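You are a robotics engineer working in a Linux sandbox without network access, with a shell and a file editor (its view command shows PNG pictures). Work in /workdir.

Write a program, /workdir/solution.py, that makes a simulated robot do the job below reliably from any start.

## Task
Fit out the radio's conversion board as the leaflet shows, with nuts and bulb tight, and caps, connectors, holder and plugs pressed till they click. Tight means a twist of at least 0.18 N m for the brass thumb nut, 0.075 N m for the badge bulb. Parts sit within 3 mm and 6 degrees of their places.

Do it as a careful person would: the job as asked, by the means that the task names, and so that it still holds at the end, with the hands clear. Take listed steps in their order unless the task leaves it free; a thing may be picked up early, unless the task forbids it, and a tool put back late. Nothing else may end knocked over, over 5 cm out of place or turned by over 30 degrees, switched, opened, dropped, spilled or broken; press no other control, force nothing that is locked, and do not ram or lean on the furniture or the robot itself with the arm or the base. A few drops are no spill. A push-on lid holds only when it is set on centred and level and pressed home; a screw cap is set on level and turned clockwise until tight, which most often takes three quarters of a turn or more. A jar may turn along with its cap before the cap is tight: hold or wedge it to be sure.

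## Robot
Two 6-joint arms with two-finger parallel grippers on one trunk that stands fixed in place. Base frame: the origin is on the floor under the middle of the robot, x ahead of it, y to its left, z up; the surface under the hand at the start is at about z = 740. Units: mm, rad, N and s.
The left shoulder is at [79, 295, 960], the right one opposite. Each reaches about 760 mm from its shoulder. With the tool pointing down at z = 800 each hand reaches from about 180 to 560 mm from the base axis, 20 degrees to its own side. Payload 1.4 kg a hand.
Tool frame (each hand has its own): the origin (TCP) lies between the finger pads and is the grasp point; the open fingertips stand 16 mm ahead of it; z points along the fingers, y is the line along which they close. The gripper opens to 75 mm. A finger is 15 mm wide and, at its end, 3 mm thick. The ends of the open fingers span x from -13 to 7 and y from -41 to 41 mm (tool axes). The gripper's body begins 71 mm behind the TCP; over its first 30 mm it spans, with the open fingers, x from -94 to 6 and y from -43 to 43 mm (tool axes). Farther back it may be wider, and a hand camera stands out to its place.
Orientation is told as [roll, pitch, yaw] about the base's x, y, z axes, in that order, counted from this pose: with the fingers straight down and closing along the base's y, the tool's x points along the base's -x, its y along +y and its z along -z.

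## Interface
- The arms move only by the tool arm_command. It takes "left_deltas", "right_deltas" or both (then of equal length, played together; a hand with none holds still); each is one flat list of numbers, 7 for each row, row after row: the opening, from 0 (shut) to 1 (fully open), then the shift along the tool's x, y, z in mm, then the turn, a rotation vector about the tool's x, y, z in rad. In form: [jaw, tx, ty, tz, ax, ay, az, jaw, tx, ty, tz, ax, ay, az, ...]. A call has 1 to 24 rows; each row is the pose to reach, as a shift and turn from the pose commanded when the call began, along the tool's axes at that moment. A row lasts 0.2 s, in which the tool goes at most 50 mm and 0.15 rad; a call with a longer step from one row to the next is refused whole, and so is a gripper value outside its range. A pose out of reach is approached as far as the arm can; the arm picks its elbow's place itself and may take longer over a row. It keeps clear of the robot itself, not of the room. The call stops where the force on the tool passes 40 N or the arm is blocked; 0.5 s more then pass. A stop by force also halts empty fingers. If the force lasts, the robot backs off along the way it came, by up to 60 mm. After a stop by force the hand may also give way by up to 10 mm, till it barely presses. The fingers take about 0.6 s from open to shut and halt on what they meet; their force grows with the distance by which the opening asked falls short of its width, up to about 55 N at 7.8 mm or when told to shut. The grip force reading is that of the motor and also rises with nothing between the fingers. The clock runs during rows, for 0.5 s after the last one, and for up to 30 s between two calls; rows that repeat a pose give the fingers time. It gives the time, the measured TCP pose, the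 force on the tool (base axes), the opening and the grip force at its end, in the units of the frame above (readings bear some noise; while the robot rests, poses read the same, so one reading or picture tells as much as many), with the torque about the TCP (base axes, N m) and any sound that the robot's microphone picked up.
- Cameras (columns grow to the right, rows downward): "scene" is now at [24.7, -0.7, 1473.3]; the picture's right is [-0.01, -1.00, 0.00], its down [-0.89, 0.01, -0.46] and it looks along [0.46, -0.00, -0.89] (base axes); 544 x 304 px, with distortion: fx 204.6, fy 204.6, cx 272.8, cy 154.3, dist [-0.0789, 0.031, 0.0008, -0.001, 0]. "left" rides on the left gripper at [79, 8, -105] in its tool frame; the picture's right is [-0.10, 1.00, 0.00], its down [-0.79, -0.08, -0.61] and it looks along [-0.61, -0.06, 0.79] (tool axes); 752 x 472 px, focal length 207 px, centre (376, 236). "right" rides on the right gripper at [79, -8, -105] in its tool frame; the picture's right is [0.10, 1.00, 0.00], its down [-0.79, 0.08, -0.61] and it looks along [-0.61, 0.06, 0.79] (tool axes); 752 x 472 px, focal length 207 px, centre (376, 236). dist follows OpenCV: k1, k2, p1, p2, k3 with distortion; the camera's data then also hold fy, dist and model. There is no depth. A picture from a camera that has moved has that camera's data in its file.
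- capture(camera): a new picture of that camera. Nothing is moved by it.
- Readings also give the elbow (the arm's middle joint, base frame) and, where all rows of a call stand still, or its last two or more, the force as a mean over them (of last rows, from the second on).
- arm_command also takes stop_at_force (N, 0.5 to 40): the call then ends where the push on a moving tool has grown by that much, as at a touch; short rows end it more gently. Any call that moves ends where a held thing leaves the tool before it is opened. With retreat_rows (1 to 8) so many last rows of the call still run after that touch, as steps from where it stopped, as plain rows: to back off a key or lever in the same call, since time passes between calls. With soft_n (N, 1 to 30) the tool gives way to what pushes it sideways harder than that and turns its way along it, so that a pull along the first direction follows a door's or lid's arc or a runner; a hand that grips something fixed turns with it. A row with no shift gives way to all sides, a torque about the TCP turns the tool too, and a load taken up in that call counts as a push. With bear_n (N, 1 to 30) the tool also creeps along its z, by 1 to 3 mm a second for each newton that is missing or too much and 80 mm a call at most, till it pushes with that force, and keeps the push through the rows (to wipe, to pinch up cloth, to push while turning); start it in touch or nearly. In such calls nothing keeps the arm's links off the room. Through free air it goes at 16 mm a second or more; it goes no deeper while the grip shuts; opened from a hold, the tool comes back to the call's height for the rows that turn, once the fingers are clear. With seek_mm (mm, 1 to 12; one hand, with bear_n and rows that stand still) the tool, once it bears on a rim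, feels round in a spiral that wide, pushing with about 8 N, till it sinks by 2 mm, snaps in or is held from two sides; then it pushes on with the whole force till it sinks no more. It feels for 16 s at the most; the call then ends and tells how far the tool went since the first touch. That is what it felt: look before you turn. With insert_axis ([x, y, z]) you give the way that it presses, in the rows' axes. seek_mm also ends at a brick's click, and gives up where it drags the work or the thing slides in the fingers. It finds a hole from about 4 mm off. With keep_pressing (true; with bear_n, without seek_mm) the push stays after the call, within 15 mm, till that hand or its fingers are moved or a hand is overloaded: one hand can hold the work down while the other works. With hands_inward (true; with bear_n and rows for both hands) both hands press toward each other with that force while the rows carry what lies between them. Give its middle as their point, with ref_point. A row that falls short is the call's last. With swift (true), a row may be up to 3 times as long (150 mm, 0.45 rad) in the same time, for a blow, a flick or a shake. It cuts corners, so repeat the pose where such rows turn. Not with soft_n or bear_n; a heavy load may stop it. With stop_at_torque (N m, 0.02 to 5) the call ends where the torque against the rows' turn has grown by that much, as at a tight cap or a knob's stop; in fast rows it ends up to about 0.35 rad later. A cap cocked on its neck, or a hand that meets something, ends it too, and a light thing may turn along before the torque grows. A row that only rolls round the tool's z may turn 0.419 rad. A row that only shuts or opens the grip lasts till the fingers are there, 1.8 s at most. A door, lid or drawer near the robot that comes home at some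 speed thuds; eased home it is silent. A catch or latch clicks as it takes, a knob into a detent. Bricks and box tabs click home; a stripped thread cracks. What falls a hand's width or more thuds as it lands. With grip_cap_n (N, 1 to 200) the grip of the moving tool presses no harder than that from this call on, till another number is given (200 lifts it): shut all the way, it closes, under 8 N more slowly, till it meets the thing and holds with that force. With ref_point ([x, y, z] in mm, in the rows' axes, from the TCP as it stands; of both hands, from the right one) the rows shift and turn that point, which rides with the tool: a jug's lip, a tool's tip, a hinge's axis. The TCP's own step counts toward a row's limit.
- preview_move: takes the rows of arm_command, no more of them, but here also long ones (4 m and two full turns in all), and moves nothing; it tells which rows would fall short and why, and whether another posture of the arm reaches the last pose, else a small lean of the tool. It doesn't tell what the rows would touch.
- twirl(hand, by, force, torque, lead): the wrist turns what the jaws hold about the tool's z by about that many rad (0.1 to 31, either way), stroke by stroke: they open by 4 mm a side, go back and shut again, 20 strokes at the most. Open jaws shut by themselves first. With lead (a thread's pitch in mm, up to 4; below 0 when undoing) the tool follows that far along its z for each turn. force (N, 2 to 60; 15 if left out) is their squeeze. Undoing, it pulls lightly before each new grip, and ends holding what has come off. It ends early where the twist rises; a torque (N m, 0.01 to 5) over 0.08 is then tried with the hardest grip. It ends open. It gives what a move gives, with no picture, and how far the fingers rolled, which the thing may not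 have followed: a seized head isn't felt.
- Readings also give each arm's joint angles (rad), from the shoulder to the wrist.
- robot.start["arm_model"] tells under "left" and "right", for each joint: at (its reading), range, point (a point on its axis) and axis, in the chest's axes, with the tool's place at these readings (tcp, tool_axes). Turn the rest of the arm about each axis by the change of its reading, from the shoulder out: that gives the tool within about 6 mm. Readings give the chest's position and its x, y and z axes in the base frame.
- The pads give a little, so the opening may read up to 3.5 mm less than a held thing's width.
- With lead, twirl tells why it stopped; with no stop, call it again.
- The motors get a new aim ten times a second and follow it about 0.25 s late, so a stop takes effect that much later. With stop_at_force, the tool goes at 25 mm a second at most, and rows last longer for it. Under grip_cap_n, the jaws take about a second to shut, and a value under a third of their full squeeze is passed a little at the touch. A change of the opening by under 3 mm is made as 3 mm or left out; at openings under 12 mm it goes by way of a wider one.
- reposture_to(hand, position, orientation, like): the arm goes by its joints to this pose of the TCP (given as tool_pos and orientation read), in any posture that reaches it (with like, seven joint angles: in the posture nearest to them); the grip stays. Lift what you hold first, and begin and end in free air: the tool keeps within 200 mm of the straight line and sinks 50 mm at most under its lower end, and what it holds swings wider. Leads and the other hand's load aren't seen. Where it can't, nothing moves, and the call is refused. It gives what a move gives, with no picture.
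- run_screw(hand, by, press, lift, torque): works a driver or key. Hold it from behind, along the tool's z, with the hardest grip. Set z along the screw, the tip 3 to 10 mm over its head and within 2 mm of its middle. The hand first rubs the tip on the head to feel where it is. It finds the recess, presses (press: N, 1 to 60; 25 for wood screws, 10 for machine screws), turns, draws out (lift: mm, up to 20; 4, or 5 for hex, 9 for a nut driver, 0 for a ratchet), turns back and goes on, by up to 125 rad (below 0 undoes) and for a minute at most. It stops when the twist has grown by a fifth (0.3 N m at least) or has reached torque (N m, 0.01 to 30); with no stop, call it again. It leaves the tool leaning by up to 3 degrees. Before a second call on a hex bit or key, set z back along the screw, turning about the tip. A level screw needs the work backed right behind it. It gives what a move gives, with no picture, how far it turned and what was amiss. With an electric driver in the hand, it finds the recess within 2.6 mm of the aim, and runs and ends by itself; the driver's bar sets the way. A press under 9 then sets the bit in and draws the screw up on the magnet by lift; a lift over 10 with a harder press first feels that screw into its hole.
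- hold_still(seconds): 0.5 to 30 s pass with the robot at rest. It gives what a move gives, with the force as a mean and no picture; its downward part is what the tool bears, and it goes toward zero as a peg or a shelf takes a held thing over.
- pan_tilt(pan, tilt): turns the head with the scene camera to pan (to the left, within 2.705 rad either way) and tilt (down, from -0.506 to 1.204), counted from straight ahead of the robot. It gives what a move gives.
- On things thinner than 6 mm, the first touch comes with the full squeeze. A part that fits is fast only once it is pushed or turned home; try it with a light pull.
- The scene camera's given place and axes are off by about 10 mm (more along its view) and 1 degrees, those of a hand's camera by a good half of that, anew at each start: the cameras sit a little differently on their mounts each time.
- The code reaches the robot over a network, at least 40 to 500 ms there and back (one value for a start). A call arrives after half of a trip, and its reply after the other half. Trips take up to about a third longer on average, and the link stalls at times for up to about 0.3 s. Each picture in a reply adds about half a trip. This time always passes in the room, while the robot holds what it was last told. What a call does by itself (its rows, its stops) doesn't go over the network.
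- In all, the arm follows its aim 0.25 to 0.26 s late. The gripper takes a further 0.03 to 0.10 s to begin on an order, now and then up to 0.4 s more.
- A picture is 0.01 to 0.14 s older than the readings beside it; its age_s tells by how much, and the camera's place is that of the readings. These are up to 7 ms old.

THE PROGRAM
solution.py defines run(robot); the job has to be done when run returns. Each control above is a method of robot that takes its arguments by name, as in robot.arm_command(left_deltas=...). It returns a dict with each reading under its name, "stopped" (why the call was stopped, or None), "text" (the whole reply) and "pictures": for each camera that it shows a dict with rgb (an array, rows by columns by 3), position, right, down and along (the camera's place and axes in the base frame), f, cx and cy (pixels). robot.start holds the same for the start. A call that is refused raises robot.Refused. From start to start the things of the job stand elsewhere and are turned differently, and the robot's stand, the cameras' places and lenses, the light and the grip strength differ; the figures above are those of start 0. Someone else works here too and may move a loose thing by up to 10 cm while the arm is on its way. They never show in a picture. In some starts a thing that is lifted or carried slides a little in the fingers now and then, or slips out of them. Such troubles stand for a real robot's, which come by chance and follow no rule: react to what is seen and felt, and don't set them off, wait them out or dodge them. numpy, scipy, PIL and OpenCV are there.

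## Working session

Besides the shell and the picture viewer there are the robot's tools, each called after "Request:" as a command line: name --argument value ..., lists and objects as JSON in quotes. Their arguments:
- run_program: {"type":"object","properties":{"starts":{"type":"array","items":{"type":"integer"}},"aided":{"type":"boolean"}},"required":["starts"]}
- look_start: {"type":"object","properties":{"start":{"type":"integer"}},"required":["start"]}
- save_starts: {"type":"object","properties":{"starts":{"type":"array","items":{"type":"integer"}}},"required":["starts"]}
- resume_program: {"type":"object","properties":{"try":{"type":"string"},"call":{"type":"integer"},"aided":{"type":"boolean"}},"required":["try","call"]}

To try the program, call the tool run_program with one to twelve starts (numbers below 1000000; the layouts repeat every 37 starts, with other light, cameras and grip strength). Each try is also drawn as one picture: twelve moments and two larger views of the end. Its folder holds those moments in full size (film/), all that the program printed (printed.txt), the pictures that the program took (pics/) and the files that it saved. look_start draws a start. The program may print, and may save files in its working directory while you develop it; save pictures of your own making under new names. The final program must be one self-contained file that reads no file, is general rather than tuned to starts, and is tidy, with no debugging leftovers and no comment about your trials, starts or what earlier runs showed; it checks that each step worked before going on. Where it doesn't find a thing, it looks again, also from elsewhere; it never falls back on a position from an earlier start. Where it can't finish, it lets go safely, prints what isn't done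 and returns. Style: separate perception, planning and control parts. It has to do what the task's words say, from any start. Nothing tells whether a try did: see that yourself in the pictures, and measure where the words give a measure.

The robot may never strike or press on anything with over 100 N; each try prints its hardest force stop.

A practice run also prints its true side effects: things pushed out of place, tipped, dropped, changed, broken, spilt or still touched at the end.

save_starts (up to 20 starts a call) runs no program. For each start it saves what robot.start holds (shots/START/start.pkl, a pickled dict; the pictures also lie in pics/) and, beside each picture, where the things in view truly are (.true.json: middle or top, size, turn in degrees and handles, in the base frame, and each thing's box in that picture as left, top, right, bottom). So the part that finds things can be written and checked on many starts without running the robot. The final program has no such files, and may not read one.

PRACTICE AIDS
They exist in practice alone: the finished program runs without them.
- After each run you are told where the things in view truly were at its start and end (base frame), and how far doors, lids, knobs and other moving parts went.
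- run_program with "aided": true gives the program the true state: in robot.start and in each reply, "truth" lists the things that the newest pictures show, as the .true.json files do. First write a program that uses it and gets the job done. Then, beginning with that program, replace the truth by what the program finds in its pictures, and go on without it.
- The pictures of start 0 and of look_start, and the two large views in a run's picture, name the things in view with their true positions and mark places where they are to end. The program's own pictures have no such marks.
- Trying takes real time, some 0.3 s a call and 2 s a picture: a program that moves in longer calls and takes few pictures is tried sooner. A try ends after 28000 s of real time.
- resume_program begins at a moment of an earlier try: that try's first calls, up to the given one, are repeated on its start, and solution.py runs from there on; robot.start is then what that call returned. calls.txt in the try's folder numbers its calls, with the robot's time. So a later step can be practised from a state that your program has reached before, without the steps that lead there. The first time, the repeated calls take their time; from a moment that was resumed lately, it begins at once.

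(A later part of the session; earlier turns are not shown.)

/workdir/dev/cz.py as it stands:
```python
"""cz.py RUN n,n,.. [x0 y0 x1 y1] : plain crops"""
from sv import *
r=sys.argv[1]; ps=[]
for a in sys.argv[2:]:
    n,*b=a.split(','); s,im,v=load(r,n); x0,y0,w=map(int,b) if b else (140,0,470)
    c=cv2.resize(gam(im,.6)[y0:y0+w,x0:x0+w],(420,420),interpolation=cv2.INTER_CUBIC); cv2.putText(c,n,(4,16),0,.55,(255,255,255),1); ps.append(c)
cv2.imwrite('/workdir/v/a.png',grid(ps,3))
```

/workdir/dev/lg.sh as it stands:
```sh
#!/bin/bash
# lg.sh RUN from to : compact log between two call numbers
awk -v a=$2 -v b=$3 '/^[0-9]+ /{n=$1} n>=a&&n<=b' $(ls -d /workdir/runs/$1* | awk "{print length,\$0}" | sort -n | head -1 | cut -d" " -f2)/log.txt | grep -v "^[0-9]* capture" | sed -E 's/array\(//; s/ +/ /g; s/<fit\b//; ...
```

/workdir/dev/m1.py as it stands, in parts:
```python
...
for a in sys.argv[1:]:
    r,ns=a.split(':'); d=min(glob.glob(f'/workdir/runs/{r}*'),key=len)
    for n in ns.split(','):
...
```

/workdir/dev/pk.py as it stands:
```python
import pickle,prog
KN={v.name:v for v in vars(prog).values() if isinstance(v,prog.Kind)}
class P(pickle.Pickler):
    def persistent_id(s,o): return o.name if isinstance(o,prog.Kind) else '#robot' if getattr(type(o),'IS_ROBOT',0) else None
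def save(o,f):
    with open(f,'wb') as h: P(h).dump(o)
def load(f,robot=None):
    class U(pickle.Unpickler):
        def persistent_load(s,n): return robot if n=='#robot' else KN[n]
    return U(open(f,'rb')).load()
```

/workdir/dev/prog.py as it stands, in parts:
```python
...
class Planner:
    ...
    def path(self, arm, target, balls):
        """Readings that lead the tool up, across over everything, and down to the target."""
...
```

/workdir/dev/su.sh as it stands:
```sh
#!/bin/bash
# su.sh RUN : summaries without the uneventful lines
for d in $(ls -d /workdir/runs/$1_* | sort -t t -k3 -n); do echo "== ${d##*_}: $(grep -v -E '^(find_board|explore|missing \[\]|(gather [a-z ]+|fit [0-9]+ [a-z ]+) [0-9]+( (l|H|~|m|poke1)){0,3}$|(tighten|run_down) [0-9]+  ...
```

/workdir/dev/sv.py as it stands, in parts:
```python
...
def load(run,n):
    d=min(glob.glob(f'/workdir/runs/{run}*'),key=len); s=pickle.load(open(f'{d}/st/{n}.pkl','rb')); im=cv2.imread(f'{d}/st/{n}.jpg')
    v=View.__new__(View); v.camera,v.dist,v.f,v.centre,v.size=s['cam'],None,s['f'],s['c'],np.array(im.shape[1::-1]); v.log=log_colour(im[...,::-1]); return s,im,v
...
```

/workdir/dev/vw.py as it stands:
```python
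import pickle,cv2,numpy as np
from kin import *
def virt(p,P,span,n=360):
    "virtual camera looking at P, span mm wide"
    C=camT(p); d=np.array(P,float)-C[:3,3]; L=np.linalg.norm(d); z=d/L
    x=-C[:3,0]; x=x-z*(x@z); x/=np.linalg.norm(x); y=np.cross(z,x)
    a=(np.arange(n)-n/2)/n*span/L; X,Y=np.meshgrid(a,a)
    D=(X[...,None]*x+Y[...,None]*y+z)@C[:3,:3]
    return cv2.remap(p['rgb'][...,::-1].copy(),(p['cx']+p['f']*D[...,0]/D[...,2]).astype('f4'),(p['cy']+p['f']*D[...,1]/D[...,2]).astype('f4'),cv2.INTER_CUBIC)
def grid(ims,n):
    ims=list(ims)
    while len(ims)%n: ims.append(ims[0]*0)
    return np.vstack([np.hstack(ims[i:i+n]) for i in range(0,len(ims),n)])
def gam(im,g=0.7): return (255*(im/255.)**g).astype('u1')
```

Request:
run_program --starts '[20,21,22,23,24,25,26,27,28,29,30,31]'

```text
start 20: the program ran to its end; ended at 2547 s after 1403 calls; force stops 0; side effects: none; picture: runs/040_start20/film.png
truly, at the start (base frame, mm): conversion board middle [572.0, 77.0, 778.0], turned -88.0 degrees; red amplifier module middle [605.0, -141.0, 751.0], turned -18.0 degrees; white spacer middle [509.0, -91.0, 747.0], turned -44.0 degrees; white spacer middle [379.0, -176.0, 747.0], turned -41.0 degrees; black power supply middle [651.0, 293.0, 756.0], turned -105.0 degrees; wooden clamp bar middle [416.0, 425.0, 746.0], turned -127.0 degrees; black post cap middle [487.0, -129.0, 746.0], turned -121.0 degrees; black post cap middle [427.0, -84.0, 746.0], turned 134.0 degrees; black post cap middle [537.0, -249.0, 746.0], turned -13.0 degrees; black post cap middle [495.0, -300.0, 746.0], turned -30.0 degrees; green terminal block middle [436.0, -278.0, 746.0], turned 46.0 degrees; green terminal block middle [475.0, -182.0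, 746.0], turned -136.0 degrees; brass thumb nut middle [376.0, 328.0, 747.0], turned 31.0 degrees; brass thumb nut middle [567.0, 304.0, 747.0], turned 58.0 degrees; green lever connector middle [411.0, 169.0, 747.0], turned 38.0 degrees; green lever connector middle [513.0, 292.0, 747.0], turned -25.0 degrees
truly, at the end (base frame, mm): conversion board middle [564.0, 71.0, 778.0], turned -92.0 degrees; red amplifier module middle [522.0, 133.0, 780.0], turned -92.0 degrees; black power supply middle [618.0, 132.0, 771.0], turned -91.0 degrees; wooden clamp bar middle [618.0, 127.0, 793.0], turned -92.0 degrees; brass thumb nut middle [584.0, 128.0, 806.0], turned 70.0 degrees; brass thumb nut middle [652.0, 126.0, 806.0], turned 43.0 degrees; green lever connector middle [511.0, 28.0, 762.0], turned 89.0 degrees; green lever connector middle [509.0, -28.0, 762.0], turned -91.0 degrees; badge lamp holder middle [611.0, -17.0, 779.0], turned -163.0 degrees; badge bulb middle [611.0, -17.0, 810.0], turned 108.0 degrees; brown test lead middle [425.0, -508.0, 743.0]; brown test plug middle [408.0, -594.0, 746.0], turned 0.0 degrees; brown test plug middle [442.0, -594.0, 746.0], turned 0.0 degrees; green test lead middle [494.0, -508.0, 743.0]; green test plug middle [477.0, -594.0, 746.0], turned 0.0 degrees; green test plug middle [511.0, -594.0, 746.0], turned 0.0 degrees
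FAILED 15 the plug is not where it was

start 21: the program ran to its end; ended at 1886 s after 1137 calls; force stops 0; side effects: none; picture: runs/040_start21/film.png
truly, at the start (base frame, mm): conversion board middle [548.0, 109.0, 778.0], turned -96.0 degrees; red amplifier module middle [643.0, -151.0, 751.0], turned -84.0 degrees; white spacer middle [491.0, -212.0, 747.0], turned -117.0 degrees; white spacer middle [443.0, -176.0, 747.0], turned 56.0 degrees; white spacer middle [335.0, -259.0, 747.0], turned 118.0 degrees; black power supply middle [623.0, 317.0, 756.0], turned 174.0 degrees; wooden clamp bar middle [415.0, 367.0, 746.0], turned -63.0 degrees; black post cap middle [354.0, -156.0, 746.0], turned -180.0 degrees; black post cap middle [522.0, -309.0, 746.0], turned 126.0 degrees; black post cap middle [554.0, -215.0, 746.0], turned 19.0 degrees; black post cap middle [417.0, -129.0, 746.0], turned -159.0 degrees; green terminal block middle [494.0, -102.0, 746.0], turned -171.0 degrees; green terminal block middle [590.0, -360.0, 746.0], turned -174.0 degrees; brass thumb nut middle [456.0, 432.0, 747.0], turned -140.0 degrees; brass thumb nut middle [367.0, 256.0, 747.0], turned 128.0 degrees; green lever connector middle [327.0, 385.0, 747.0], turned 0.0 degrees
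truly, at the end (base frame, mm): conversion board middle [549.0, 111.0, 778.0], turned -95.0 degrees; red amplifier module middle [511.0, 177.0, 780.0], turned -95.0 degrees; white spacer middle [539.0, 125.0, 762.0], turned 68.0 degrees; black power supply middle [606.0, 167.0, 771.0], turned -96.0 degrees; wooden clamp bar middle [607.0, 163.0, 793.0], turned -94.0 degrees; black post cap middle [538.0, 125.0, 778.0], turned 126.0 degrees; black post cap middle [548.0, 223.0, 778.0], turned -83.0 degrees; green terminal block middle [485.0, 197.0, 782.0], turned -96.0 degrees; green terminal block middle [482.0, 161.0, 782.0], turned 85.0 degrees; brass thumb nut middle [572.0, 167.0, 806.0], turned 128.0 degrees; brass thumb nut middle [640.0, 160.0, 806.0], turned 75.0 degrees; green lever connector middle [488.0, 16.0, 762.0], turned 85.0 degrees; green lever connector middle [493.0, 72.0, 762.0], turned -95.0 degrees; badge lamp holder middle [591.0, 21.0, 779.0], turned -16.0 degrees; badge bulb middle [592.0, 21.0, 810.0], turned 89.0 degrees; supply plug middle [514.0, 218.0, 793.0], turned -148.0 degrees

start 22: the program ran to its end; ended at 1728 s after 1093 calls; force stops 0; side effects: none; picture: runs/040_start22/film.png
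truly, at the start (base frame, mm): conversion board middle [525.0, 130.0, 778.0], turned -90.0 degrees; red amplifier module middle [441.0, -279.0, 751.0], turned 141.0 degrees; white spacer middle [588.0, -199.0, 747.0], turned -8.0 degrees; white spacer middle [582.0, -78.0, 747.0], turned -54.0 degrees; white spacer middle [384.0, -15.0, 747.0], turned -54.0 degrees; white spacer middle [635.0, -186.0, 747.0], turned -137.0 degrees; black power supply middle [620.0, 383.0, 756.0], turned -89.0 degrees; wooden clamp bar middle [424.0, 537.0, 746.0], turned 29.0 degrees; black post cap middle [649.0, 103.0, 746.0], turned 88.0 degrees; black post cap middle [649.0, 35.0, 746.0], turned 99.0 degrees; black post cap middle [563.0, -36.0, 746.0], turned 47.0 degrees; black post cap middle [431.0, -157.0, 746.0], turned -158.0 degrees; green terminal block middle [553.0, -202.0, 746.0], turned -166.0 degrees; green terminal block middle [479.0, -56.0, 746.0], turned -82.0 degrees; brass thumb nut middle [366.0, 301.0, 747.0], turned -122.0 degrees; brass thumb nut middle [446.0, 329.0, 747.0], turned -92.0 degrees
truly, at the end (base frame, mm): conversion board middle [525.0, 131.0, 778.0], turned -90.0 degrees; red amplifier module middle [481.0, 193.0, 780.0], turned -90.0 degrees; white spacer middle [449.0, 144.0, 762.0], turned 37.0 degrees; white spacer middle [514.0, 144.0, 762.0], turned -53.0 degrees; black power supply middle [578.0, 194.0, 771.0], turned -90.0 degrees; wooden clamp bar middle [577.0, 188.0, 793.0], turned -91.0 degrees; black post cap middle [513.0, 144.0, 778.0], turned 58.0 degrees; black post cap middle [449.0, 144.0, 778.0], turned 173.0 degrees; black post cap middle [513.0, 242.0, 778.0], turned 177.0 degrees; green terminal block middle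 [454.0, 175.0, 782.0], turned 90.0 degrees; green terminal block middle [454.0, 211.0, 782.0], turned -90.0 degrees; brass thumb nut middle [543.0, 189.0, 806.0], turned 135.0 degrees; brass thumb nut middle [611.0, 189.0, 806.0], turned 30.0 degrees; green lever connector middle [473.0, 31.0, 762.0], turned -89.0 degrees; green lever connector middle [473.0, 87.0, 762.0], turned -90.0 degrees; badge lamp holder middle [575.0, 45.0, 779.0], turned 36.0 degrees

start 23: the program ran to its end; ended at 1602 s after 1026 calls; force stops 0; side effects: none; picture: runs/040_start23/film.png
truly, at the start (base frame, mm): conversion board middle [525.0, 30.0, 778.0], turned -90.0 degrees; red amplifier module middle [647.0, -306.0, 751.0], turned 168.0 degrees; white spacer middle [351.0, 70.0, 747.0], turned -33.0 degrees; white spacer middle [383.0, -175.0, 747.0], turned -145.0 degrees; white spacer middle [370.0, -114.0, 747.0], turned 144.0 degrees; white spacer middle [411.0, -218.0, 747.0], turned -131.0 degrees; black power supply middle [623.0, 271.0, 756.0], turned -62.0 degrees; wooden clamp bar middle [464.0, 387.0, 746.0], turned 139.0 degrees; black post cap middle [462.0, -184.0, 746.0], turned -144.0 degrees; black post cap middle [519.0, -351.0, 746.0], turned -26.0 degrees; black post cap middle [529.0, -255.0, 746.0], turned 111.0 degrees; black post cap middle [548.0, -211.0, 746.0], turned -118.0 degrees; green terminal block middle [427.0, -324.0, 746.0], turned -62.0 degrees; green terminal block middle [398.0, -264.0, 746.0], turned 165.0 degrees; brass thumb nut middle [307.0, 185.0, 747.0], turned -152.0 degrees; brass thumb nut middle [343.0, 343.0, 747.0], turned 55.0 degrees
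truly, at the end (base frame, mm): conversion board middle [525.0, 30.0, 778.0], turned -90.0 degrees; red amplifier module middle [481.0, 93.0, 780.0], turned -90.0 degrees; white spacer middle [449.0, 142.0, 762.0], turned -100.0 degrees; white spacer middle [449.0, 44.0, 762.0], turned 48.0 degrees; black power supply middle [578.0, 92.0, 771.0], turned -90.0 degrees; wooden clamp bar middle [577.0, 88.0, 793.0], turned 90.0 degrees; black post cap middle [449.0, 43.0, 778.0], turned 81.0 degrees; black post cap middle [450.0, 141.0, 778.0], turned -113.0 degrees; black post cap middle [513.0, 43.0, 778.0], turned -97.0 degrees; green terminal block middle [454.0, 75.0, 782.0], turned -90.0 degrees; green terminal block middle [454.0, 111.0, 782.0], turned 90.0 degrees; brass thumb nut middle [611.0, 88.0, 806.0], turned -63.0 degrees; brass thumb nut middle [543.0, 88.0, 806.0], turned 154.0 degrees; green lever connector middle [473.0, -14.0, 762.0], turned 90.0 degrees; green lever connector middle [472.0, -70.0, 762.0], turned -90.0 degrees; badge lamp holder middle [575.0, -56.0, 779.0], turned -79.0 degrees

start 24: the program ran to its end; ended at 2091 s after 1207 calls; force stops 0; side effects: none; picture: runs/040_start24/film.png
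truly, at the start (base frame, mm): conversion board middle [525.0, -70.0, 778.0], turned -90.0 degrees; red amplifier module middle [608.0, -351.0, 751.0], turned 4.0 degrees; white spacer middle [432.0, -317.0, 747.0], turned 138.0 degrees; white spacer middle [469.0, -309.0, 747.0], turned -3.0 degrees; white spacer middle [333.0, -232.0, 747.0], turned -52.0 degrees; white spacer middle [500.0, -436.0, 747.0], turned -26.0 degrees; black power supply middle [637.0, 165.0, 756.0], turned -98.0 degrees; wooden clamp bar middle [436.0, 212.0, 746.0], turned -100.0 degrees; black post cap middle [452.0, -258.0, 746.0], turned 137.0 degrees; black post cap middle [491.0, -490.0, 746.0], turned 59.0 degrees; black post cap middle [384.0, -379.0, 746.0], turned -117.0 degrees; black post cap middle [656.0, -251.0, 746.0], turned -129.0 degrees; green terminal block middle [408.0, -244.0, 746.0], turned -67.0 degrees; green terminal block middle [393.0, -320.0, 746.0], turned 55.0 degrees; brass thumb nut middle [564.0, 121.0, 747.0], turned -143.0 degrees; brass thumb nut middle [418.0, 96.0, 747.0], turned -3.0 degrees
truly, at the end (base frame, mm): conversion board middle [521.0, -70.0, 778.0], turned -92.0 degrees; red amplifier module middle [479.0, -6.0, 780.0], turned -92.0 degrees; white spacer middle [509.0, -57.0, 762.0], turned 171.0 degrees; black power supply middle [575.0, -9.0, 771.0], turned -93.0 degrees; wooden clamp bar middle [575.0, -14.0, 793.0], turned -92.0 degrees; brass thumb nut middle [609.0, -15.0, 806.0], turned -162.0 degrees; brass thumb nut middle [541.0, -13.0, 806.0], turned -103.0 degrees; green lever connector middle [467.0, -112.0, 762.0], turned -92.0 degrees; green lever connector middle [465.0, -168.0, 762.0], turned 88.0 degrees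; badge lamp holder middle [568.0, -158.0, 779.0], turned 153.0 degrees; badge bulb middle [568.0, -158.0, 810.0], turned 45.0 degrees; brown test lead middle [375.0, -658.0, 743.0]; green test lead middle [444.0, -658.0, 743.0]; brown test plug middle [358.0, -744.0, 746.0], turned 0.0 degrees; brown test plug middle [392.0, -744.0, 746.0], turned 0.0 degrees; white test lead middle [513.0, -658.0, 743.0]

start 25: the program ran to its end; ended at 2230 s after 1504 calls; force stops 0; side effects: none; picture: runs/040_start25/film.png
truly, at the start (base frame, mm): conversion board middle [575.0, 80.0, 778.0], turned -90.0 degrees; red amplifier module middle [650.0, -205.0, 751.0], turned -104.0 degrees; white spacer middle [459.0, -216.0, 747.0], turned 57.0 degrees; white spacer middle [419.0, 96.0, 747.0], turned 9.0 degrees; white spacer middle [430.0, -152.0, 747.0], turned -2.0 degrees; black power supply middle [688.0, 298.0, 756.0], turned -176.0 degrees; wooden clamp bar middle [507.0, 286.0, 746.0], turned -61.0 degrees; black post cap middle [471.0, -98.0, 746.0], turned 17.0 degrees; black post cap middle [396.0, -95.0, 746.0], turned 128.0 degrees; black post cap middle [565.0, -201.0, 746.0], turned 61.0 degrees; black post cap middle [427.0, -272.0, 746.0], turned 56.0 degrees; green terminal block middle [426.0, 151.0, 746.0], turned -93.0 degrees; green terminal block middle [518.0, -125.0, 746.0], turned 32.0 degrees; brass thumb nut middle [706.0, 175.0, 747.0], turned -93.0 degrees; brass thumb nut middle [389.0, 294.0, 747.0], turned -86.0 degrees; green lever connector middle [416.0, 233.0, 747.0], turned 160.0 degrees
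truly, at the end (base frame, mm): conversion board middle [574.0, 79.0, 778.0], turned -91.0 degrees; red amplifier module middle [548.0, -289.0, 751.0], turned -170.0 degrees; white spacer middle [498.0, 94.0, 762.0], turned 101.0 degrees; white spacer middle [563.0, 191.0, 762.0], turned 38.0 degrees; white spacer middle [499.0, 191.0, 762.0], turned 57.0 degrees; white spacer middle [562.0, 93.0, 762.0], turned 142.0 degrees; black power supply middle [412.0, 374.0, 756.0], turned 126.0 degrees; wooden clamp bar middle [502.0, 283.0, 746.0], turned -58.0 degrees; black post cap middle [471.0, -98.0, 746.0], turned 17.0 degrees; black post cap middle [565.0, -201.0, 746.0], turned 61.0 degrees; black post cap middle [427.0, -272.0, 746.0], turned 56.0 degrees; green terminal block middle [426.0, 151.0, 746.0], turned -93.0 degrees; green terminal block middle [518.0, -125.0, 746.0], turned 32.0 degrees; brass thumb nut middle [472.0, 371.0, 747.0], turned -63.0 degrees; brass thumb nut middle [371.0, 285.0, 747.0], turned -84.0 degrees; green lever connector middle [521.0, 36.0, 762.0], turned -91.0 degrees
FAILED 4 the amplifier cannot be turned the right way
FAILED 11 no power supply is to be found

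start 26: the program ran to its end; ended at 2340 s after 1427 calls; force stops 0; side effects: none; picture: runs/040_start26/film.png
truly, at the start (base frame, mm): conversion board middle [475.0, -20.0, 778.0], turned -90.0 degrees; red amplifier module middle [548.0, -292.0, 751.0], turned -86.0 degrees; white spacer middle [417.0, -250.0, 747.0], turned -1.0 degrees; white spacer middle [660.0, -353.0, 747.0], turned -2.0 degrees; white spacer middle [352.0, -275.0, 747.0], turned -111.0 degrees; white spacer middle [651.0, -315.0, 747.0], turned 115.0 degrees; black power supply middle [576.0, 246.0, 756.0], turned -98.0 degrees; wooden clamp bar middle [506.0, 185.0, 746.0], turned 0.0 degrees; black post cap middle [441.0, -378.0, 746.0], turned -37.0 degrees; black post cap middle [359.0, -183.0, 746.0], turned -166.0 degrees; black post cap middle [485.0, -200.0, 746.0], turned 119.0 degrees; black post cap middle [454.0, -279.0, 746.0], turned -52.0 degrees; green terminal block middle [399.0, -392.0, 746.0], turned -12.0 degrees; green terminal block middle [573.0, -179.0, 746.0], turned 95.0 degrees; brass thumb nut middle [428.0, 247.0, 747.0], turned 22.0 degrees; brass thumb nut middle [437.0, 154.0, 747.0], turned -114.0 degrees
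truly, at the end (base frame, mm): conversion board middle [472.0, -54.0, 778.0], turned -94.0 degrees; red amplifier module middle [432.0, 11.0, 780.0], turned -94.0 degrees; black power supply middle [529.0, 100.0, 756.0], turned 171.0 degrees; wooden clamp bar middle [528.0, 0.0, 768.0], turned -93.0 degrees; green terminal block middle [404.0, -5.0, 782.0], turned -93.0 degrees; green terminal block middle [406.0, 31.0, 782.0], turned -93.0 degrees; brass thumb nut middle [364.0, 266.0, 747.0], turned 21.0 degrees; brass thumb nut middle [314.0, 259.0, 747.0], turned -83.0 degrees; green lever connector middle [413.0, -151.0, 762.0], turned 87.0 degrees; green lever connector middle [417.0, -95.0, 762.0], turned -93.0 degrees; badge lamp holder middle [517.0, -143.0, 779.0], turned -165.0 degrees; badge bulb middle [517.0, -143.0, 810.0], turned -172.0 degrees; brown test lead middle [325.0, -608.0, 743.0]; green test lead middle [394.0, -608.0, 743.0]; brown test plug middle [308.0, -694.0, 746.0], turned 0.0 degrees; brown test plug middle [342.0, -694.0, 746.0], turned 0.0 degrees
FAILED 12 the clamp bar is not in its place

start 27: the program ran to its end; ended at 1368 s after 719 calls; force stops 0; side effects: none; picture: runs/040_start27/film.png
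truly, at the start (base frame, mm): conversion board middle [389.0, 95.0, 778.0], turned -88.0 degrees; red amplifier module middle [415.0, -171.0, 751.0], turned -139.0 degrees; white spacer middle [478.0, -263.0, 747.0], turned 109.0 degrees; white spacer middle [526.0, -160.0, 747.0], turned 75.0 degrees; white spacer middle [307.0, -350.0, 747.0], turned 95.0 degrees; white spacer middle [188.0, -114.0, 747.0], turned 130.0 degrees; black power supply middle [468.0, 323.0, 756.0], turned -90.0 degrees; wooden clamp bar middle [402.0, 316.0, 746.0], turned -21.0 degrees; black post cap middle [196.0, 162.0, 746.0], turned -93.0 degrees; black post cap middle [255.0, -90.0, 746.0], turned 178.0 degrees; black post cap middle [235.0, -148.0, 746.0], turned -17.0 degrees; green terminal block middle [274.0, -212.0, 746.0], turned 68.0 degrees; green terminal block middle [217.0, -205.0, 746.0], turned -103.0 degrees; brass thumb nut middle [245.0, 306.0, 747.0], turned 52.0 degrees; brass thumb nut middle [212.0, 210.0, 747.0], turned 148.0 degrees; green lever connector middle [199.0, 356.0, 747.0], turned -163.0 degrees
truly, at the end (base frame, mm): conversion board middle [393.0, 98.0, 778.0], turned -91.0 degrees; red amplifier module middle [415.0, -171.0, 751.0], turned -139.0 degrees; white spacer middle [381.0, 111.0, 762.0], turned 140.0 degrees; white spacer middle [382.0, 209.0, 762.0], turned 121.0 degrees; white spacer middle [318.0, 210.0, 762.0], turned -56.0 degrees; black power supply middle [446.0, 160.0, 771.0], turned -91.0 degrees; wooden clamp bar middle [446.0, 155.0, 793.0], turned -91.0 degrees; black post cap middle [658.0, -106.0, 746.0], turned -50.0 degrees; black post cap middle [218.0, 467.0, 746.0], turned -63.0 degrees; black post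 cap middle [255.0, -90.0, 746.0], turned 178.0 degrees; black post cap middle [235.0, -148.0, 746.0], turned -17.0 degrees; green terminal block middle [274.0, -212.0, 746.0], turned 68.0 degrees; green terminal block middle [217.0, -205.0, 746.0], turned -103.0 degrees; brass thumb nut middle [412.0, 156.0, 806.0], turned -103.0 degrees; brass thumb nut middle [480.0, 156.0, 806.0], turned -45.0 degrees; green lever connector middle [340.0, -1.0, 762.0], turned 89.0 degrees
FAILED 3 no free path

start 28: the program ran to its end; ended at 3747 s after 1839 calls; force stops 0; side effects: none; picture: runs/040_start28/film.png
truly, at the start (base frame, mm): conversion board middle [458.0, 43.0, 778.0], turned -91.0 degrees; red amplifier module middle [386.0, -279.0, 751.0], turned -163.0 degrees; white spacer middle [319.0, -174.0, 747.0], turned 7.0 degrees; white spacer middle [581.0, -32.0, 747.0], turned -52.0 degrees; white spacer middle [276.0, -25.0, 747.0], turned -135.0 degrees; white spacer middle [680.0, -263.0, 747.0], turned -1.0 degrees; black power supply middle [566.0, 260.0, 756.0], turned 140.0 degrees; wooden clamp bar middle [302.0, 356.0, 746.0], turned -168.0 degrees; black post cap middle [415.0, -197.0, 746.0], turned 28.0 degrees; black post cap middle [327.0, -143.0, 746.0], turned 76.0 degrees; black post cap middle [395.0, -414.0, 746.0], turned -32.0 degrees; green terminal block middle [272.0, -148.0, 746.0], turned 139.0 degrees; green terminal block middle [392.0, -154.0, 746.0], turned -135.0 degrees; brass thumb nut middle [398.0, 415.0, 747.0], turned -120.0 degrees; brass thumb nut middle [465.0, 321.0, 747.0], turned -14.0 degrees; green lever connector middle [388.0, 214.0, 747.0], turned 174.0 degrees
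truly, at the end (base frame, mm): conversion board middle [405.0, -74.0, 785.0], turned -120.0 degrees; red amplifier module middle [398.0, 2.0, 792.0], turned -120.0 degrees; white spacer middle [345.0, -24.0, 776.0], turned 23.0 degrees; black power supply middle [481.0, -45.0, 774.0], turned -119.0 degrees; wooden clamp bar middle [479.0, -50.0, 796.0], turned 61.0 degrees; black post cap middle [449.0, 29.0, 787.0], turned -83.0 degrees; black post cap middle [401.0, -57.0, 787.0], turned -66.0 degrees; black post cap middle [345.0, -25.0, 792.0], turned -73.0 degrees; green terminal block middle [366.0, -1.0, 795.0], turned -120.0 degrees; green terminal block middle [384.0, 31.0, 795.0], turned -120.0 degrees; brass thumb nut middle [510.0, -67.0, 806.0], turned -41.0 degrees; brass thumb nut middle [451.0, -34.0, 812.0], turned 175.0 degrees; green lever connector middle [309.0, -134.0, 774.0], turned -120.0 degrees; green lever connector middle [337.0, -85.0, 774.0], turned 61.0 degrees; badge lamp holder middle [405.0, -173.0, 782.0], turned -75.0 degrees; badge bulb middle [300.0, 102.0, 751.0], turned 68.0 degrees
FAILED 15 the plug is not where it was
FAILED 18 the board is not where it was

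start 29: the program ran to its end; ended at 1889 s after 1236 calls; force stops 0; side effects: none; picture: runs/040_start29/film.png
truly, at the start (base frame, mm): conversion board middle [555.0, -5.0, 778.0], turned -90.0 degrees; red amplifier module middle [660.0, -460.0, 751.0], turned 171.0 degrees; white spacer middle [459.0, -179.0, 747.0], turned -84.0 degrees; white spacer middle [413.0, -281.0, 747.0], turned -75.0 degrees; white spacer middle [499.0, -248.0, 747.0], turned -51.0 degrees; white spacer middle [619.0, -221.0, 747.0], turned -137.0 degrees; black power supply middle [658.0, 263.0, 756.0], turned -80.0 degrees; wooden clamp bar middle [582.0, 215.0, 746.0], turned 6.0 degrees; black post cap middle [394.0, 168.0, 746.0], turned 74.0 degrees; black post cap middle [558.0, -173.0, 746.0], turned 108.0 degrees; black post cap middle [413.0, -242.0, 746.0], turned -142.0 degrees; black post cap middle [620.0, -256.0, 746.0], turned 33.0 degrees; green terminal block middle [437.0, -346.0, 746.0], turned -139.0 degrees; green terminal block middle [415.0, 63.0, 746.0], turned 133.0 degrees; brass thumb nut middle [517.0, 172.0, 747.0], turned -161.0 degrees; brass thumb nut middle [758.0, 264.0, 747.0], turned -99.0 degrees
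truly, at the end (base frame, mm): conversion board middle [555.0, -6.0, 778.0], turned -90.0 degrees; red amplifier module middle [512.0, 56.0, 780.0], turned -90.0 degrees; white spacer middle [480.0, 7.0, 762.0], turned 166.0 degrees; white spacer middle [479.0, 105.0, 762.0], turned -140.0 degrees; white spacer middle [544.0, 8.0, 762.0], turned -107.0 degrees; black power supply middle [607.0, 57.0, 771.0], turned -90.0 degrees; wooden clamp bar middle [607.0, 53.0, 793.0], turned 90.0 degrees; black post cap middle [543.0, 7.0, 778.0], turned 87.0 degrees; black post cap middle [543.0, 105.0, 778.0], turned 34.0 degrees; black post cap middle [479.0, 7.0, 778.0], turned -177.0 degrees; black post cap middle [479.0, 105.0, 778.0], turned 169.0 degrees; green terminal block middle [485.0, 38.0, 782.0], turned -90.0 degrees; green terminal block middle [485.0, 74.0, 782.0], turned -90.0 degrees; brass thumb nut middle [641.0, 53.0, 806.0], turned -13.0 degrees; brass thumb nut middle [573.0, 52.0, 806.0], turned -167.0 degrees; green lever connector middle [503.0, -50.0, 762.0], turned 91.0 degrees

start 30: the program ran to its end; ended at 1985 s after 1226 calls; force stops 0; side effects: none; picture: runs/040_start30/film.png
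truly, at the start (base frame, mm): conversion board middle [557.0, 0.0, 778.0], turned -91.0 degrees; red amplifier module middle [714.0, -295.0, 751.0], turned 95.0 degrees; white spacer middle [371.0, -181.0, 747.0], turned -118.0 degrees; white spacer middle [429.0, -261.0, 747.0], turned -15.0 degrees; white spacer middle [543.0, -358.0, 747.0], turned 92.0 degrees; white spacer middle [560.0, -204.0, 747.0], turned -2.0 degrees; black power supply middle [665.0, 254.0, 756.0], turned -78.0 degrees; wooden clamp bar middle [591.0, 201.0, 746.0], turned 7.0 degrees; black post cap middle [526.0, -294.0, 746.0], turned 92.0 degrees; black post cap middle [361.0, -228.0, 746.0], turned -10.0 degrees; black post cap middle [435.0, -188.0, 746.0], turned -150.0 degrees; green terminal block middle [427.0, -132.0, 746.0], turned -72.0 degrees; green terminal block middle [417.0, 138.0, 746.0], turned -81.0 degrees; brass thumb nut middle [500.0, 257.0, 747.0], turned -64.0 degrees; brass thumb nut middle [426.0, 265.0, 747.0], turned 50.0 degrees; green lever connector middle [392.0, 86.0, 747.0], turned -163.0 degrees
truly, at the end (base frame, mm): conversion board middle [524.0, 214.0, 778.0], turned -73.0 degrees; red amplifier module middle [464.0, 260.0, 780.0], turned -73.0 degrees; white spacer middle [509.0, 223.0, 762.0], turned -58.0 degrees; white spacer middle [448.0, 204.0, 762.0], turned 17.0 degrees; black power supply middle [556.0, 287.0, 771.0], turned -74.0 degrees; wooden clamp bar middle [556.0, 285.0, 793.0], turned 106.0 degrees; black post cap middle [509.0, 223.0, 778.0], turned -93.0 degrees; black post cap middle [447.0, 204.0, 778.0], turned 11.0 degrees; black post cap middle [481.0, 316.0, 778.0], turned -96.0 degrees; green terminal block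 middle [443.0, 235.0, 782.0], turned 107.0 degrees; green terminal block middle [433.0, 269.0, 782.0], turned 106.0 degrees; brass thumb nut middle [590.0, 294.0, 806.0], turned -64.0 degrees; brass thumb nut middle [525.0, 274.0, 806.0], turned -30.0 degrees; green lever connector middle [487.0, 157.0, 762.0], turned -72.0 degrees; green lever connector middle [502.0, 103.0, 762.0], turned 107.0 degrees; badge lamp holder middle [596.0, 145.0, 779.0], turned 48.0 degrees
FAILED 15 the plug is not where it was

start 31: the program ran to its end; ended at 1966 s after 1205 calls; force stops 0; side effects: none; picture: runs/040_start31/film.png
truly, at the start (base frame, mm): conversion board middle [536.0, 28.0, 778.0], turned -95.0 degrees; red amplifier module middle [587.0, -184.0, 751.0], turned 157.0 degrees; white spacer middle [389.0, -270.0, 747.0], turned 26.0 degrees; white spacer middle [633.0, -361.0, 747.0], turned -102.0 degrees; white spacer middle [500.0, -237.0, 747.0], turned 180.0 degrees; black power supply middle [619.0, 295.0, 756.0], turned -76.0 degrees; wooden clamp bar middle [399.0, 230.0, 746.0], turned 145.0 degrees; black post cap middle [632.0, -304.0, 746.0], turned -16.0 degrees; black post cap middle [301.0, 9.0, 746.0], turned 64.0 degrees; black post cap middle [477.0, -135.0, 746.0], turned 99.0 degrees; black post cap middle [597.0, -305.0, 746.0], turned -169.0 degrees; green terminal block middle [377.0, -150.0, 746.0], turned 80.0 degrees; green terminal block middle [323.0, 93.0, 746.0], turned -67.0 degrees; brass thumb nut middle [477.0, 412.0, 747.0], turned -176.0 degrees; brass thumb nut middle [330.0, 208.0, 747.0], turned -24.0 degrees; green lever connector middle [388.0, 57.0, 747.0], turned -140.0 degrees
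truly, at the end (base frame, mm): conversion board middle [537.0, 29.0, 778.0], turned -95.0 degrees; red amplifier module middle [498.0, 94.0, 780.0], turned -95.0 degrees; white spacer middle [462.0, 49.0, 762.0], turned -49.0 degrees; white spacer middle [526.0, 43.0, 762.0], turned -157.0 degrees; black power supply middle [593.0, 87.0, 771.0], turned -95.0 degrees; wooden clamp bar middle [594.0, 82.0, 793.0], turned 84.0 degrees; black post cap middle [462.0, 48.0, 778.0], turned 70.0 degrees; black post cap middle [526.0, 43.0, 778.0], turned 105.0 degrees; green terminal block middle [470.0, 79.0, 782.0], turned 86.0 degrees; green terminal block middle [473.0, 115.0, 782.0], turned -96.0 degrees; brass thumb nut middle [560.0, 85.0, 806.0], turned 57.0 degrees; brass thumb nut middle [627.0, 79.0, 806.0], turned 47.0 degrees; green lever connector middle [481.0, -10.0, 762.0], turned -94.0 degrees; green lever connector middle [476.0, -66.0, 762.0], turned -95.0 degrees; badge lamp holder middle [579.0, -61.0, 779.0], turned 150.0 degrees; badge bulb middle [578.0, -61.0, 810.0], turned -108.0 degrees
```

```bash
cd /workdir; dev/su.sh 040 260 | cut -c1-1500
```

```text
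== start20: 1 spacer 54 D;6 cap 213 r l l;11 power supply 496 H l s [525: is not where it was] s [539: is not where it was] [545: is not where it was] s [563: is not where it was] s [581: is not held right] l ^ m m m m m m [649: does not go in] l ^;clear_cord 11 power supply 684;13 thumb nut 711 CORD H ~ ~ l;15 plug 1036 s [1047: is not where it was] s [1064: is not where it was] s [1080: is not where it was] s [1095: is not where it was] s [1113: is not where it was] s [1131: is not where it was] s [1148: is not where it was] s [1165: is not where it was];FAILED 15;18 lamp holder 1230 [1265: is not in its place] [1278: the board is not where it was] ~ l;cpu 170 calls 1403 left [15];
== start21: missing ['thumb nut'];complete 30 s;2 spacer 108 l [130: is not where it was];11 power supply 505 ^;clear_cord 11 power supply 532 r s;cpu 111 calls 1137 left [];
== start22: missing ['thumb nut'];complete 29 s;8 cap 333 s H l l l;11 power supply 526 H l ^;clear_cord 11 power supply 571 s;cpu 113 calls 1093 left [];
== start23: missing ['thumb nut'];complete 31 s;clear_cord 11 power supply 503;cpu 92 calls 1026 left [];
== start24: 11 power supply 497 H l ^;clear_cord 11 power supply 543;cpu 109 calls 1207 left [];
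== start25: missing ['amplifier'];complete 31 r r r r r r r;0 spacer 67 r;4 amplifier 159 H l H l H l H l H l H l [264: cannot be turned the right way] H l H l H l H l H l H l [369: cannot be turned the right way] H l H l H l H l H l H l [471: cannot be turned the right way] H l H l H l H l H l H l [576: cannot be turned the right w;FAILED 4;11 power supply 1005 l [1025: is not where it was] r s [1047: is not where it was] r r r r r r r r r r r r [1118: no power supply is to be found] r r r r r r r r r [1184: no power supply is to be found] r r r r r r [1242: no power supply is to be found] s [126;FAILED 11;cpu 338 calls 1504 left [4, 5, 6, 7, 8, 9, 10, 11, 12, 13, 14, 15];
== start26: 5 cap 155 ~ l l r r l;6 cap 245 r l;7 cap 293 r r r r r r r r r r [353: no cap is to be found] r r r r r r r [415: no cap is to be found] r r r r r r [470: no cap is to be found] r r r s H l [547: : the arm was blocked (hand ] l [560: is not where it was] l m;8 cap 619 l [642: is not where it was] s;clear_cord 11 power supply 809 s;12 clamp bar 823 CORD H l CORD H l CORD H l m [913: is not in its place] CORD s H [922: cannot be taken as planned] CORD H ~ l [944: is not where it was] r r r r r [995: no clamp bar is to be found] r r r [1039: no clamp bar is to be found] r r [1082: no clamp;FAILED 12;15 plug 1137 [1139: is not where it was] s l l l;cpu 259 calls 1427 left [12, 13, 14];
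== start27: missing ['cap'];complete 30 r r s;gather cap 43 H [44: the arm falls short] H [46: no free path] H l [67: is out of reach];1 spacer 92 [92: no free path] [94: no free path] [96: no free path] [101: is not where it was] r r [110: no free path] [110: no free path] m m;2 spacer 141 [142: no free path] [142: no free path] [142: no free path] [142: no free path] [142: no free path] [142: no free path] [142: no free path];3 spacer 167 [168: no free path] [168: no free path] [168: no free path] [168: no free path] [168: no free path] [168: no free path] [168: no free path] [168: no free path];FAILED 3;clear_cord 11 power supply 191 r r r r r s;12 clamp bar 222 r r r s CORD H l;cpu 129 calls 719 left [3, 4, 5, 6, 7, 8, 9, 10, 15];
== start28: complete 30 r;11 power supply 431 CORD H l CORD H l CORD H l ^;clear_cord 11 power supply 509 r r r r r r r r [563: no plug is to be found] s;14 thumb nut 689 s CORD r r r r [748: no plug is to be found] r r r r [790: no thumb nut is to be found] r [826: no thumb nut is to be found] r [862: no thumb nut is to be found] [894: no thumb nut is to be found] s;15 plug 1073 [1075: is not where it was] s H [1108: has slipped] [1170: no plug is to be found] s [1206: is not where it was] s [1224: is not where it was] [1266: no plug is to be found] s [1296: is not where it was] s [1326: is not where it was];FAILED 15;16 lever connector 1330 [1343: the board is not where it was] l;17 lever connector 1375 [1385: the board is not where it was] l m m m m m m [1484: does not go in] l [1520: the board is not where it was] l [1547: the board is not where it was] l;18 lamp holder 1587 l ~ [1642: is not in its place] [1653: is not in its place] [1666: the board is not where it was] [1678: is not in its place] [1691: the board is not where it was]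 ~ l [1748: no lamp holder is to be found] s [1800: is not where it was] poke;FAILED 18;cpu 336 calls 1839 left [15, 18, 19];
== start29: gather thumb nut 29 H ~ l H l;8 cap 312 r r l;11 power supply 467 H l ^;clear_cord 11 power supply 514;12 clamp bar 516 CORD H ~ l CORD r H l [559: is not where it was] CORD H l CORD H l CORD H l H l;14 thumb nut 793 D ~;15 plug 1014 s l;cpu 121 calls 1236 left [];
== start30: 9 terminal block 344 [350: is not where it was] l ~;10 terminal block 399 s l;11 power supply 447 H l ^;clear_cord 11 power supply 492;12 clamp bar 494 CORD H l CORD H l CORD H l;15 plug 895 s [901: is not where it was] s H ~ l [932: is not where it was] s [955: is not where it was] s [963: is not where it was] s [973: is not where it was] s [982: is not where it was] s [991: is not where it was] s l [1021: is not where it was];FAILED 15;19 bulb 1121 ~ m m m m;cpu 125 calls 1226 left [15];
== start31: missing ['thumb nut', 'cap'];complete 31 s s;10 terminal block 463 l ~ ~ m;11 power supply 524 H l ^;clear_cord 11 power supply 570;15 plug 887 H l l l l l;18 lamp holder 1059 s l;cpu 123 calls 1205 left [];
```

```bash
cd /workdir && dev/lg.sh 040_start20 1036 1066 120 | grep -v -E "fit (board|ampl)|^ at |recover" | head -40; cd dev; python cz.py 040_start20 686 $(ls ../runs/040_start20/st | grep pkl | sed 's/.pkl//' | sort -n | awk '$1>=1038 && $1<=1064' | head -8)
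```

```text
1036 1857s l glide<rise<screw 3 [585. 129.2 847.6] F [0.9 0.2 -1.6]  gap 36.1 0.1
 SCREWED True 6.5
CHECKPOINT 1036
STEP fit 15 plug
1037 1861s l travel<_look_at<observe 17 [604.3 248.6 798.3] F [0.7 0.4 1.6]  gap 75.0 0.1
1039 1864s l travel<_look_at<observe 5 [535.5 246.7 794.8] F [3.7 -0.1 -0.6]  gap 75.0 0.0
1041 1867s l travel<_look_at<observe 5 [616.7 344.5 795.9] F [-7.3 -2.5 0.6]  gap 75.0 0.1
1043 1873s l travel<_look_at<observe 21 [540.3 209.9 837.6] F [-1.6 -0.5 -1.2]  gap 75.0 0.0
1044 1878s l travel<_look_at<observe 21 [544.3 54.8 844.7] F [0.5 -0.8 1.4]  gap 75.0 0.1
1046 1882s l travel<_look_at<observe 11 [425.5 150.3 787.4] F [-0.6 -0.4 1.4]  gap 75.0 0.0
 TROUBLE the plug is not where it was
1050 1888s l travel<_look_at<observe 9 [487.9 135.4 830.6] F [-5.4 3.3 1.3]  gap 75.0 0.1
1052 1893s l travel<_look_at<observe 19 [501.3 189.8 841.5] F [4.5 -1.4 0.5]  gap 75.0 0.0
1053 1898s l travel<_look_at<observe 19 [606.6 248.4 798.6] F [-0.4 -0.1 1.7]  gap 75.0 0.2
1055 1901s l travel<_look_at<observe 5 [536. 246.8 796.8] F [-2.7 -1.8 1.7]  gap 75.0 0.0
1057 1904s l travel<_look_at<observe 5 [616.5 346.6 791.1] F [5.5 2. -0.5]  gap 75.0 0.0
1059 1910s l travel<_look_at<observe 21 [540.6 210.4 836.4] F [2.7 0.1 0. ]  gap 75.0 0.0
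1060 1915s l travel<_look_at<observe 21 [547. 56.4 844. ] F [-1.5 1.2 1.2]  gap 75.0 0.0
1062 1919s l travel<_look_at<observe 13 [526.3 187.4 837.8] F [6.5 -2.9 -1.3]  gap 75.0 0.0
1063 1922s l travel<_look_at<observe 13 [505.9 245.7 801.3] F [-0.9 -0.9 2.4]  gap 75.0 0.0
 TROUBLE the plug is not where it wasTraceback (most recent call last):
  File "/workdir/dev/cz.py", line 5, in <module>
    n,*b=a.split(','); s,im,v=load(r,n); x0,y0,w=map(int,b) if b else (140,0,470)
                              ~~~~^^^^^
  File "/workdir/dev/sv.py", line 7, in load
    d=min(glob.glob(f'/workdir/runs/{run}*'),key=len); s=pickle.load(open(f'{d}/st/{n}.pkl','rb')); im=cv2.imread(f'{d}/st/{n}.jpg')
                                                                     ~~~~^^^^^^^^^^^^^^^^^^^^^^^^
FileNotFoundError: [Errno 2] No such file or directory: '/workdir/runs/040_start20/st/686.pkl'
```

View /workdir/v/a.png

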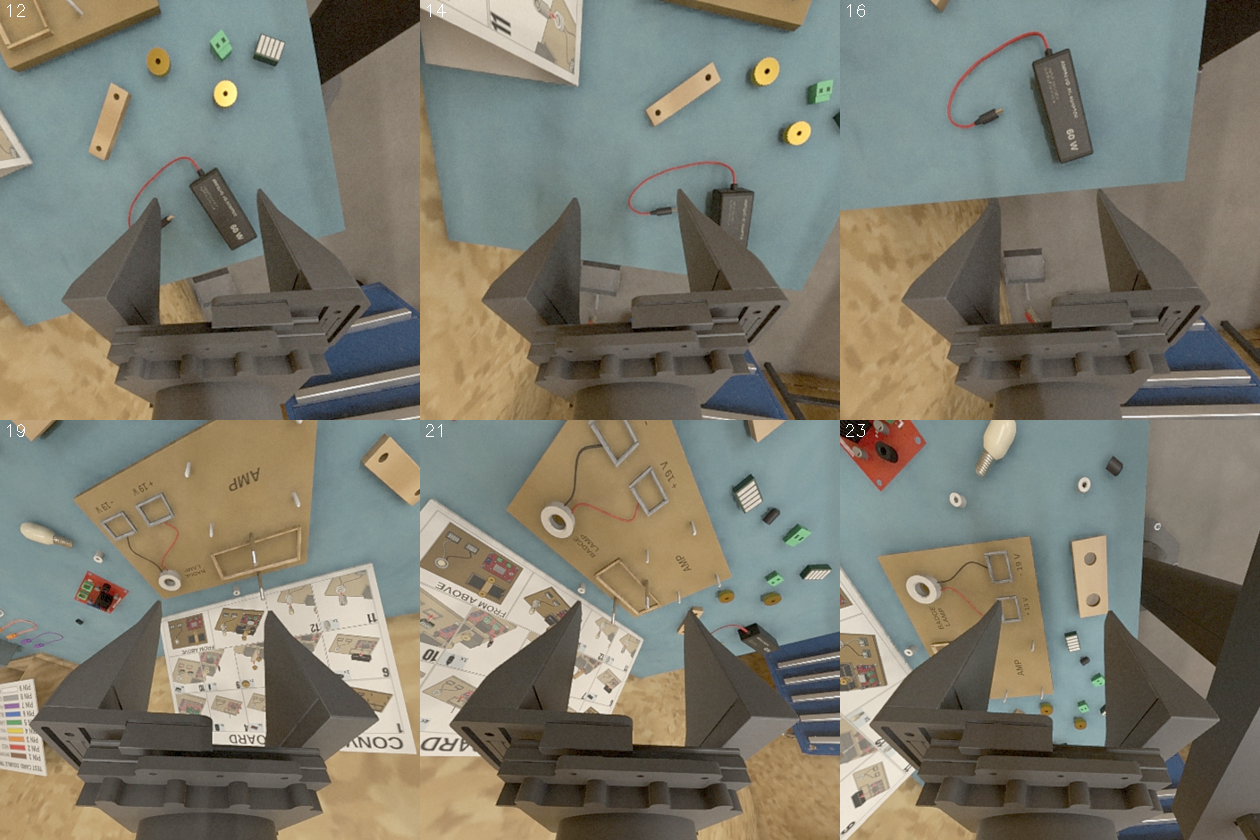

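```bash
cd /workdir/dev && cat > cz.py <<'E'
"""cz.py RUN n[,x0,y0,w] ... : plain crops (n snaps to the next capture; a-b gives a range)"""
from sv import *
import os
if os.path.exists('/workdir/v/a.png'): os.remove('/workdir/v/a.png')
r=sys.argv[1]; ps=[]; d=min(glob.glob(f'/workdir/runs/{r}*'),key=len)
ns=sorted(int(f[:-4]) for f in os.listdir(d+'/st') if f.endswith('pkl'))
for a in sys.argv[2:]:
    n,*b=a.split(',')
    for n in ([k for k in ns if int(n.split('-')[0])<=k<=int(n.split('-')[1])] if '-' in n else [next(k for k in ns if k>=int(n))]):
        s,im,v=load(r,n); x0,y0,w=map(int,b) if b else (140,0,470)
        c=cv2.resize(gam(im,.6)[y0:y0+w,x0:x0+w],(380,380),interpolation=cv2.INTER_CUBIC); cv2.putText(c,str(n),(4,16),0,.55,(255,255,255),1); ps.append(c)
cv2.imwrite('/workdir/v/a.png',grid(ps[:12],3))
E
python cz.py 040_start20 686 712 1038-1051
```

```text
(no output)
```

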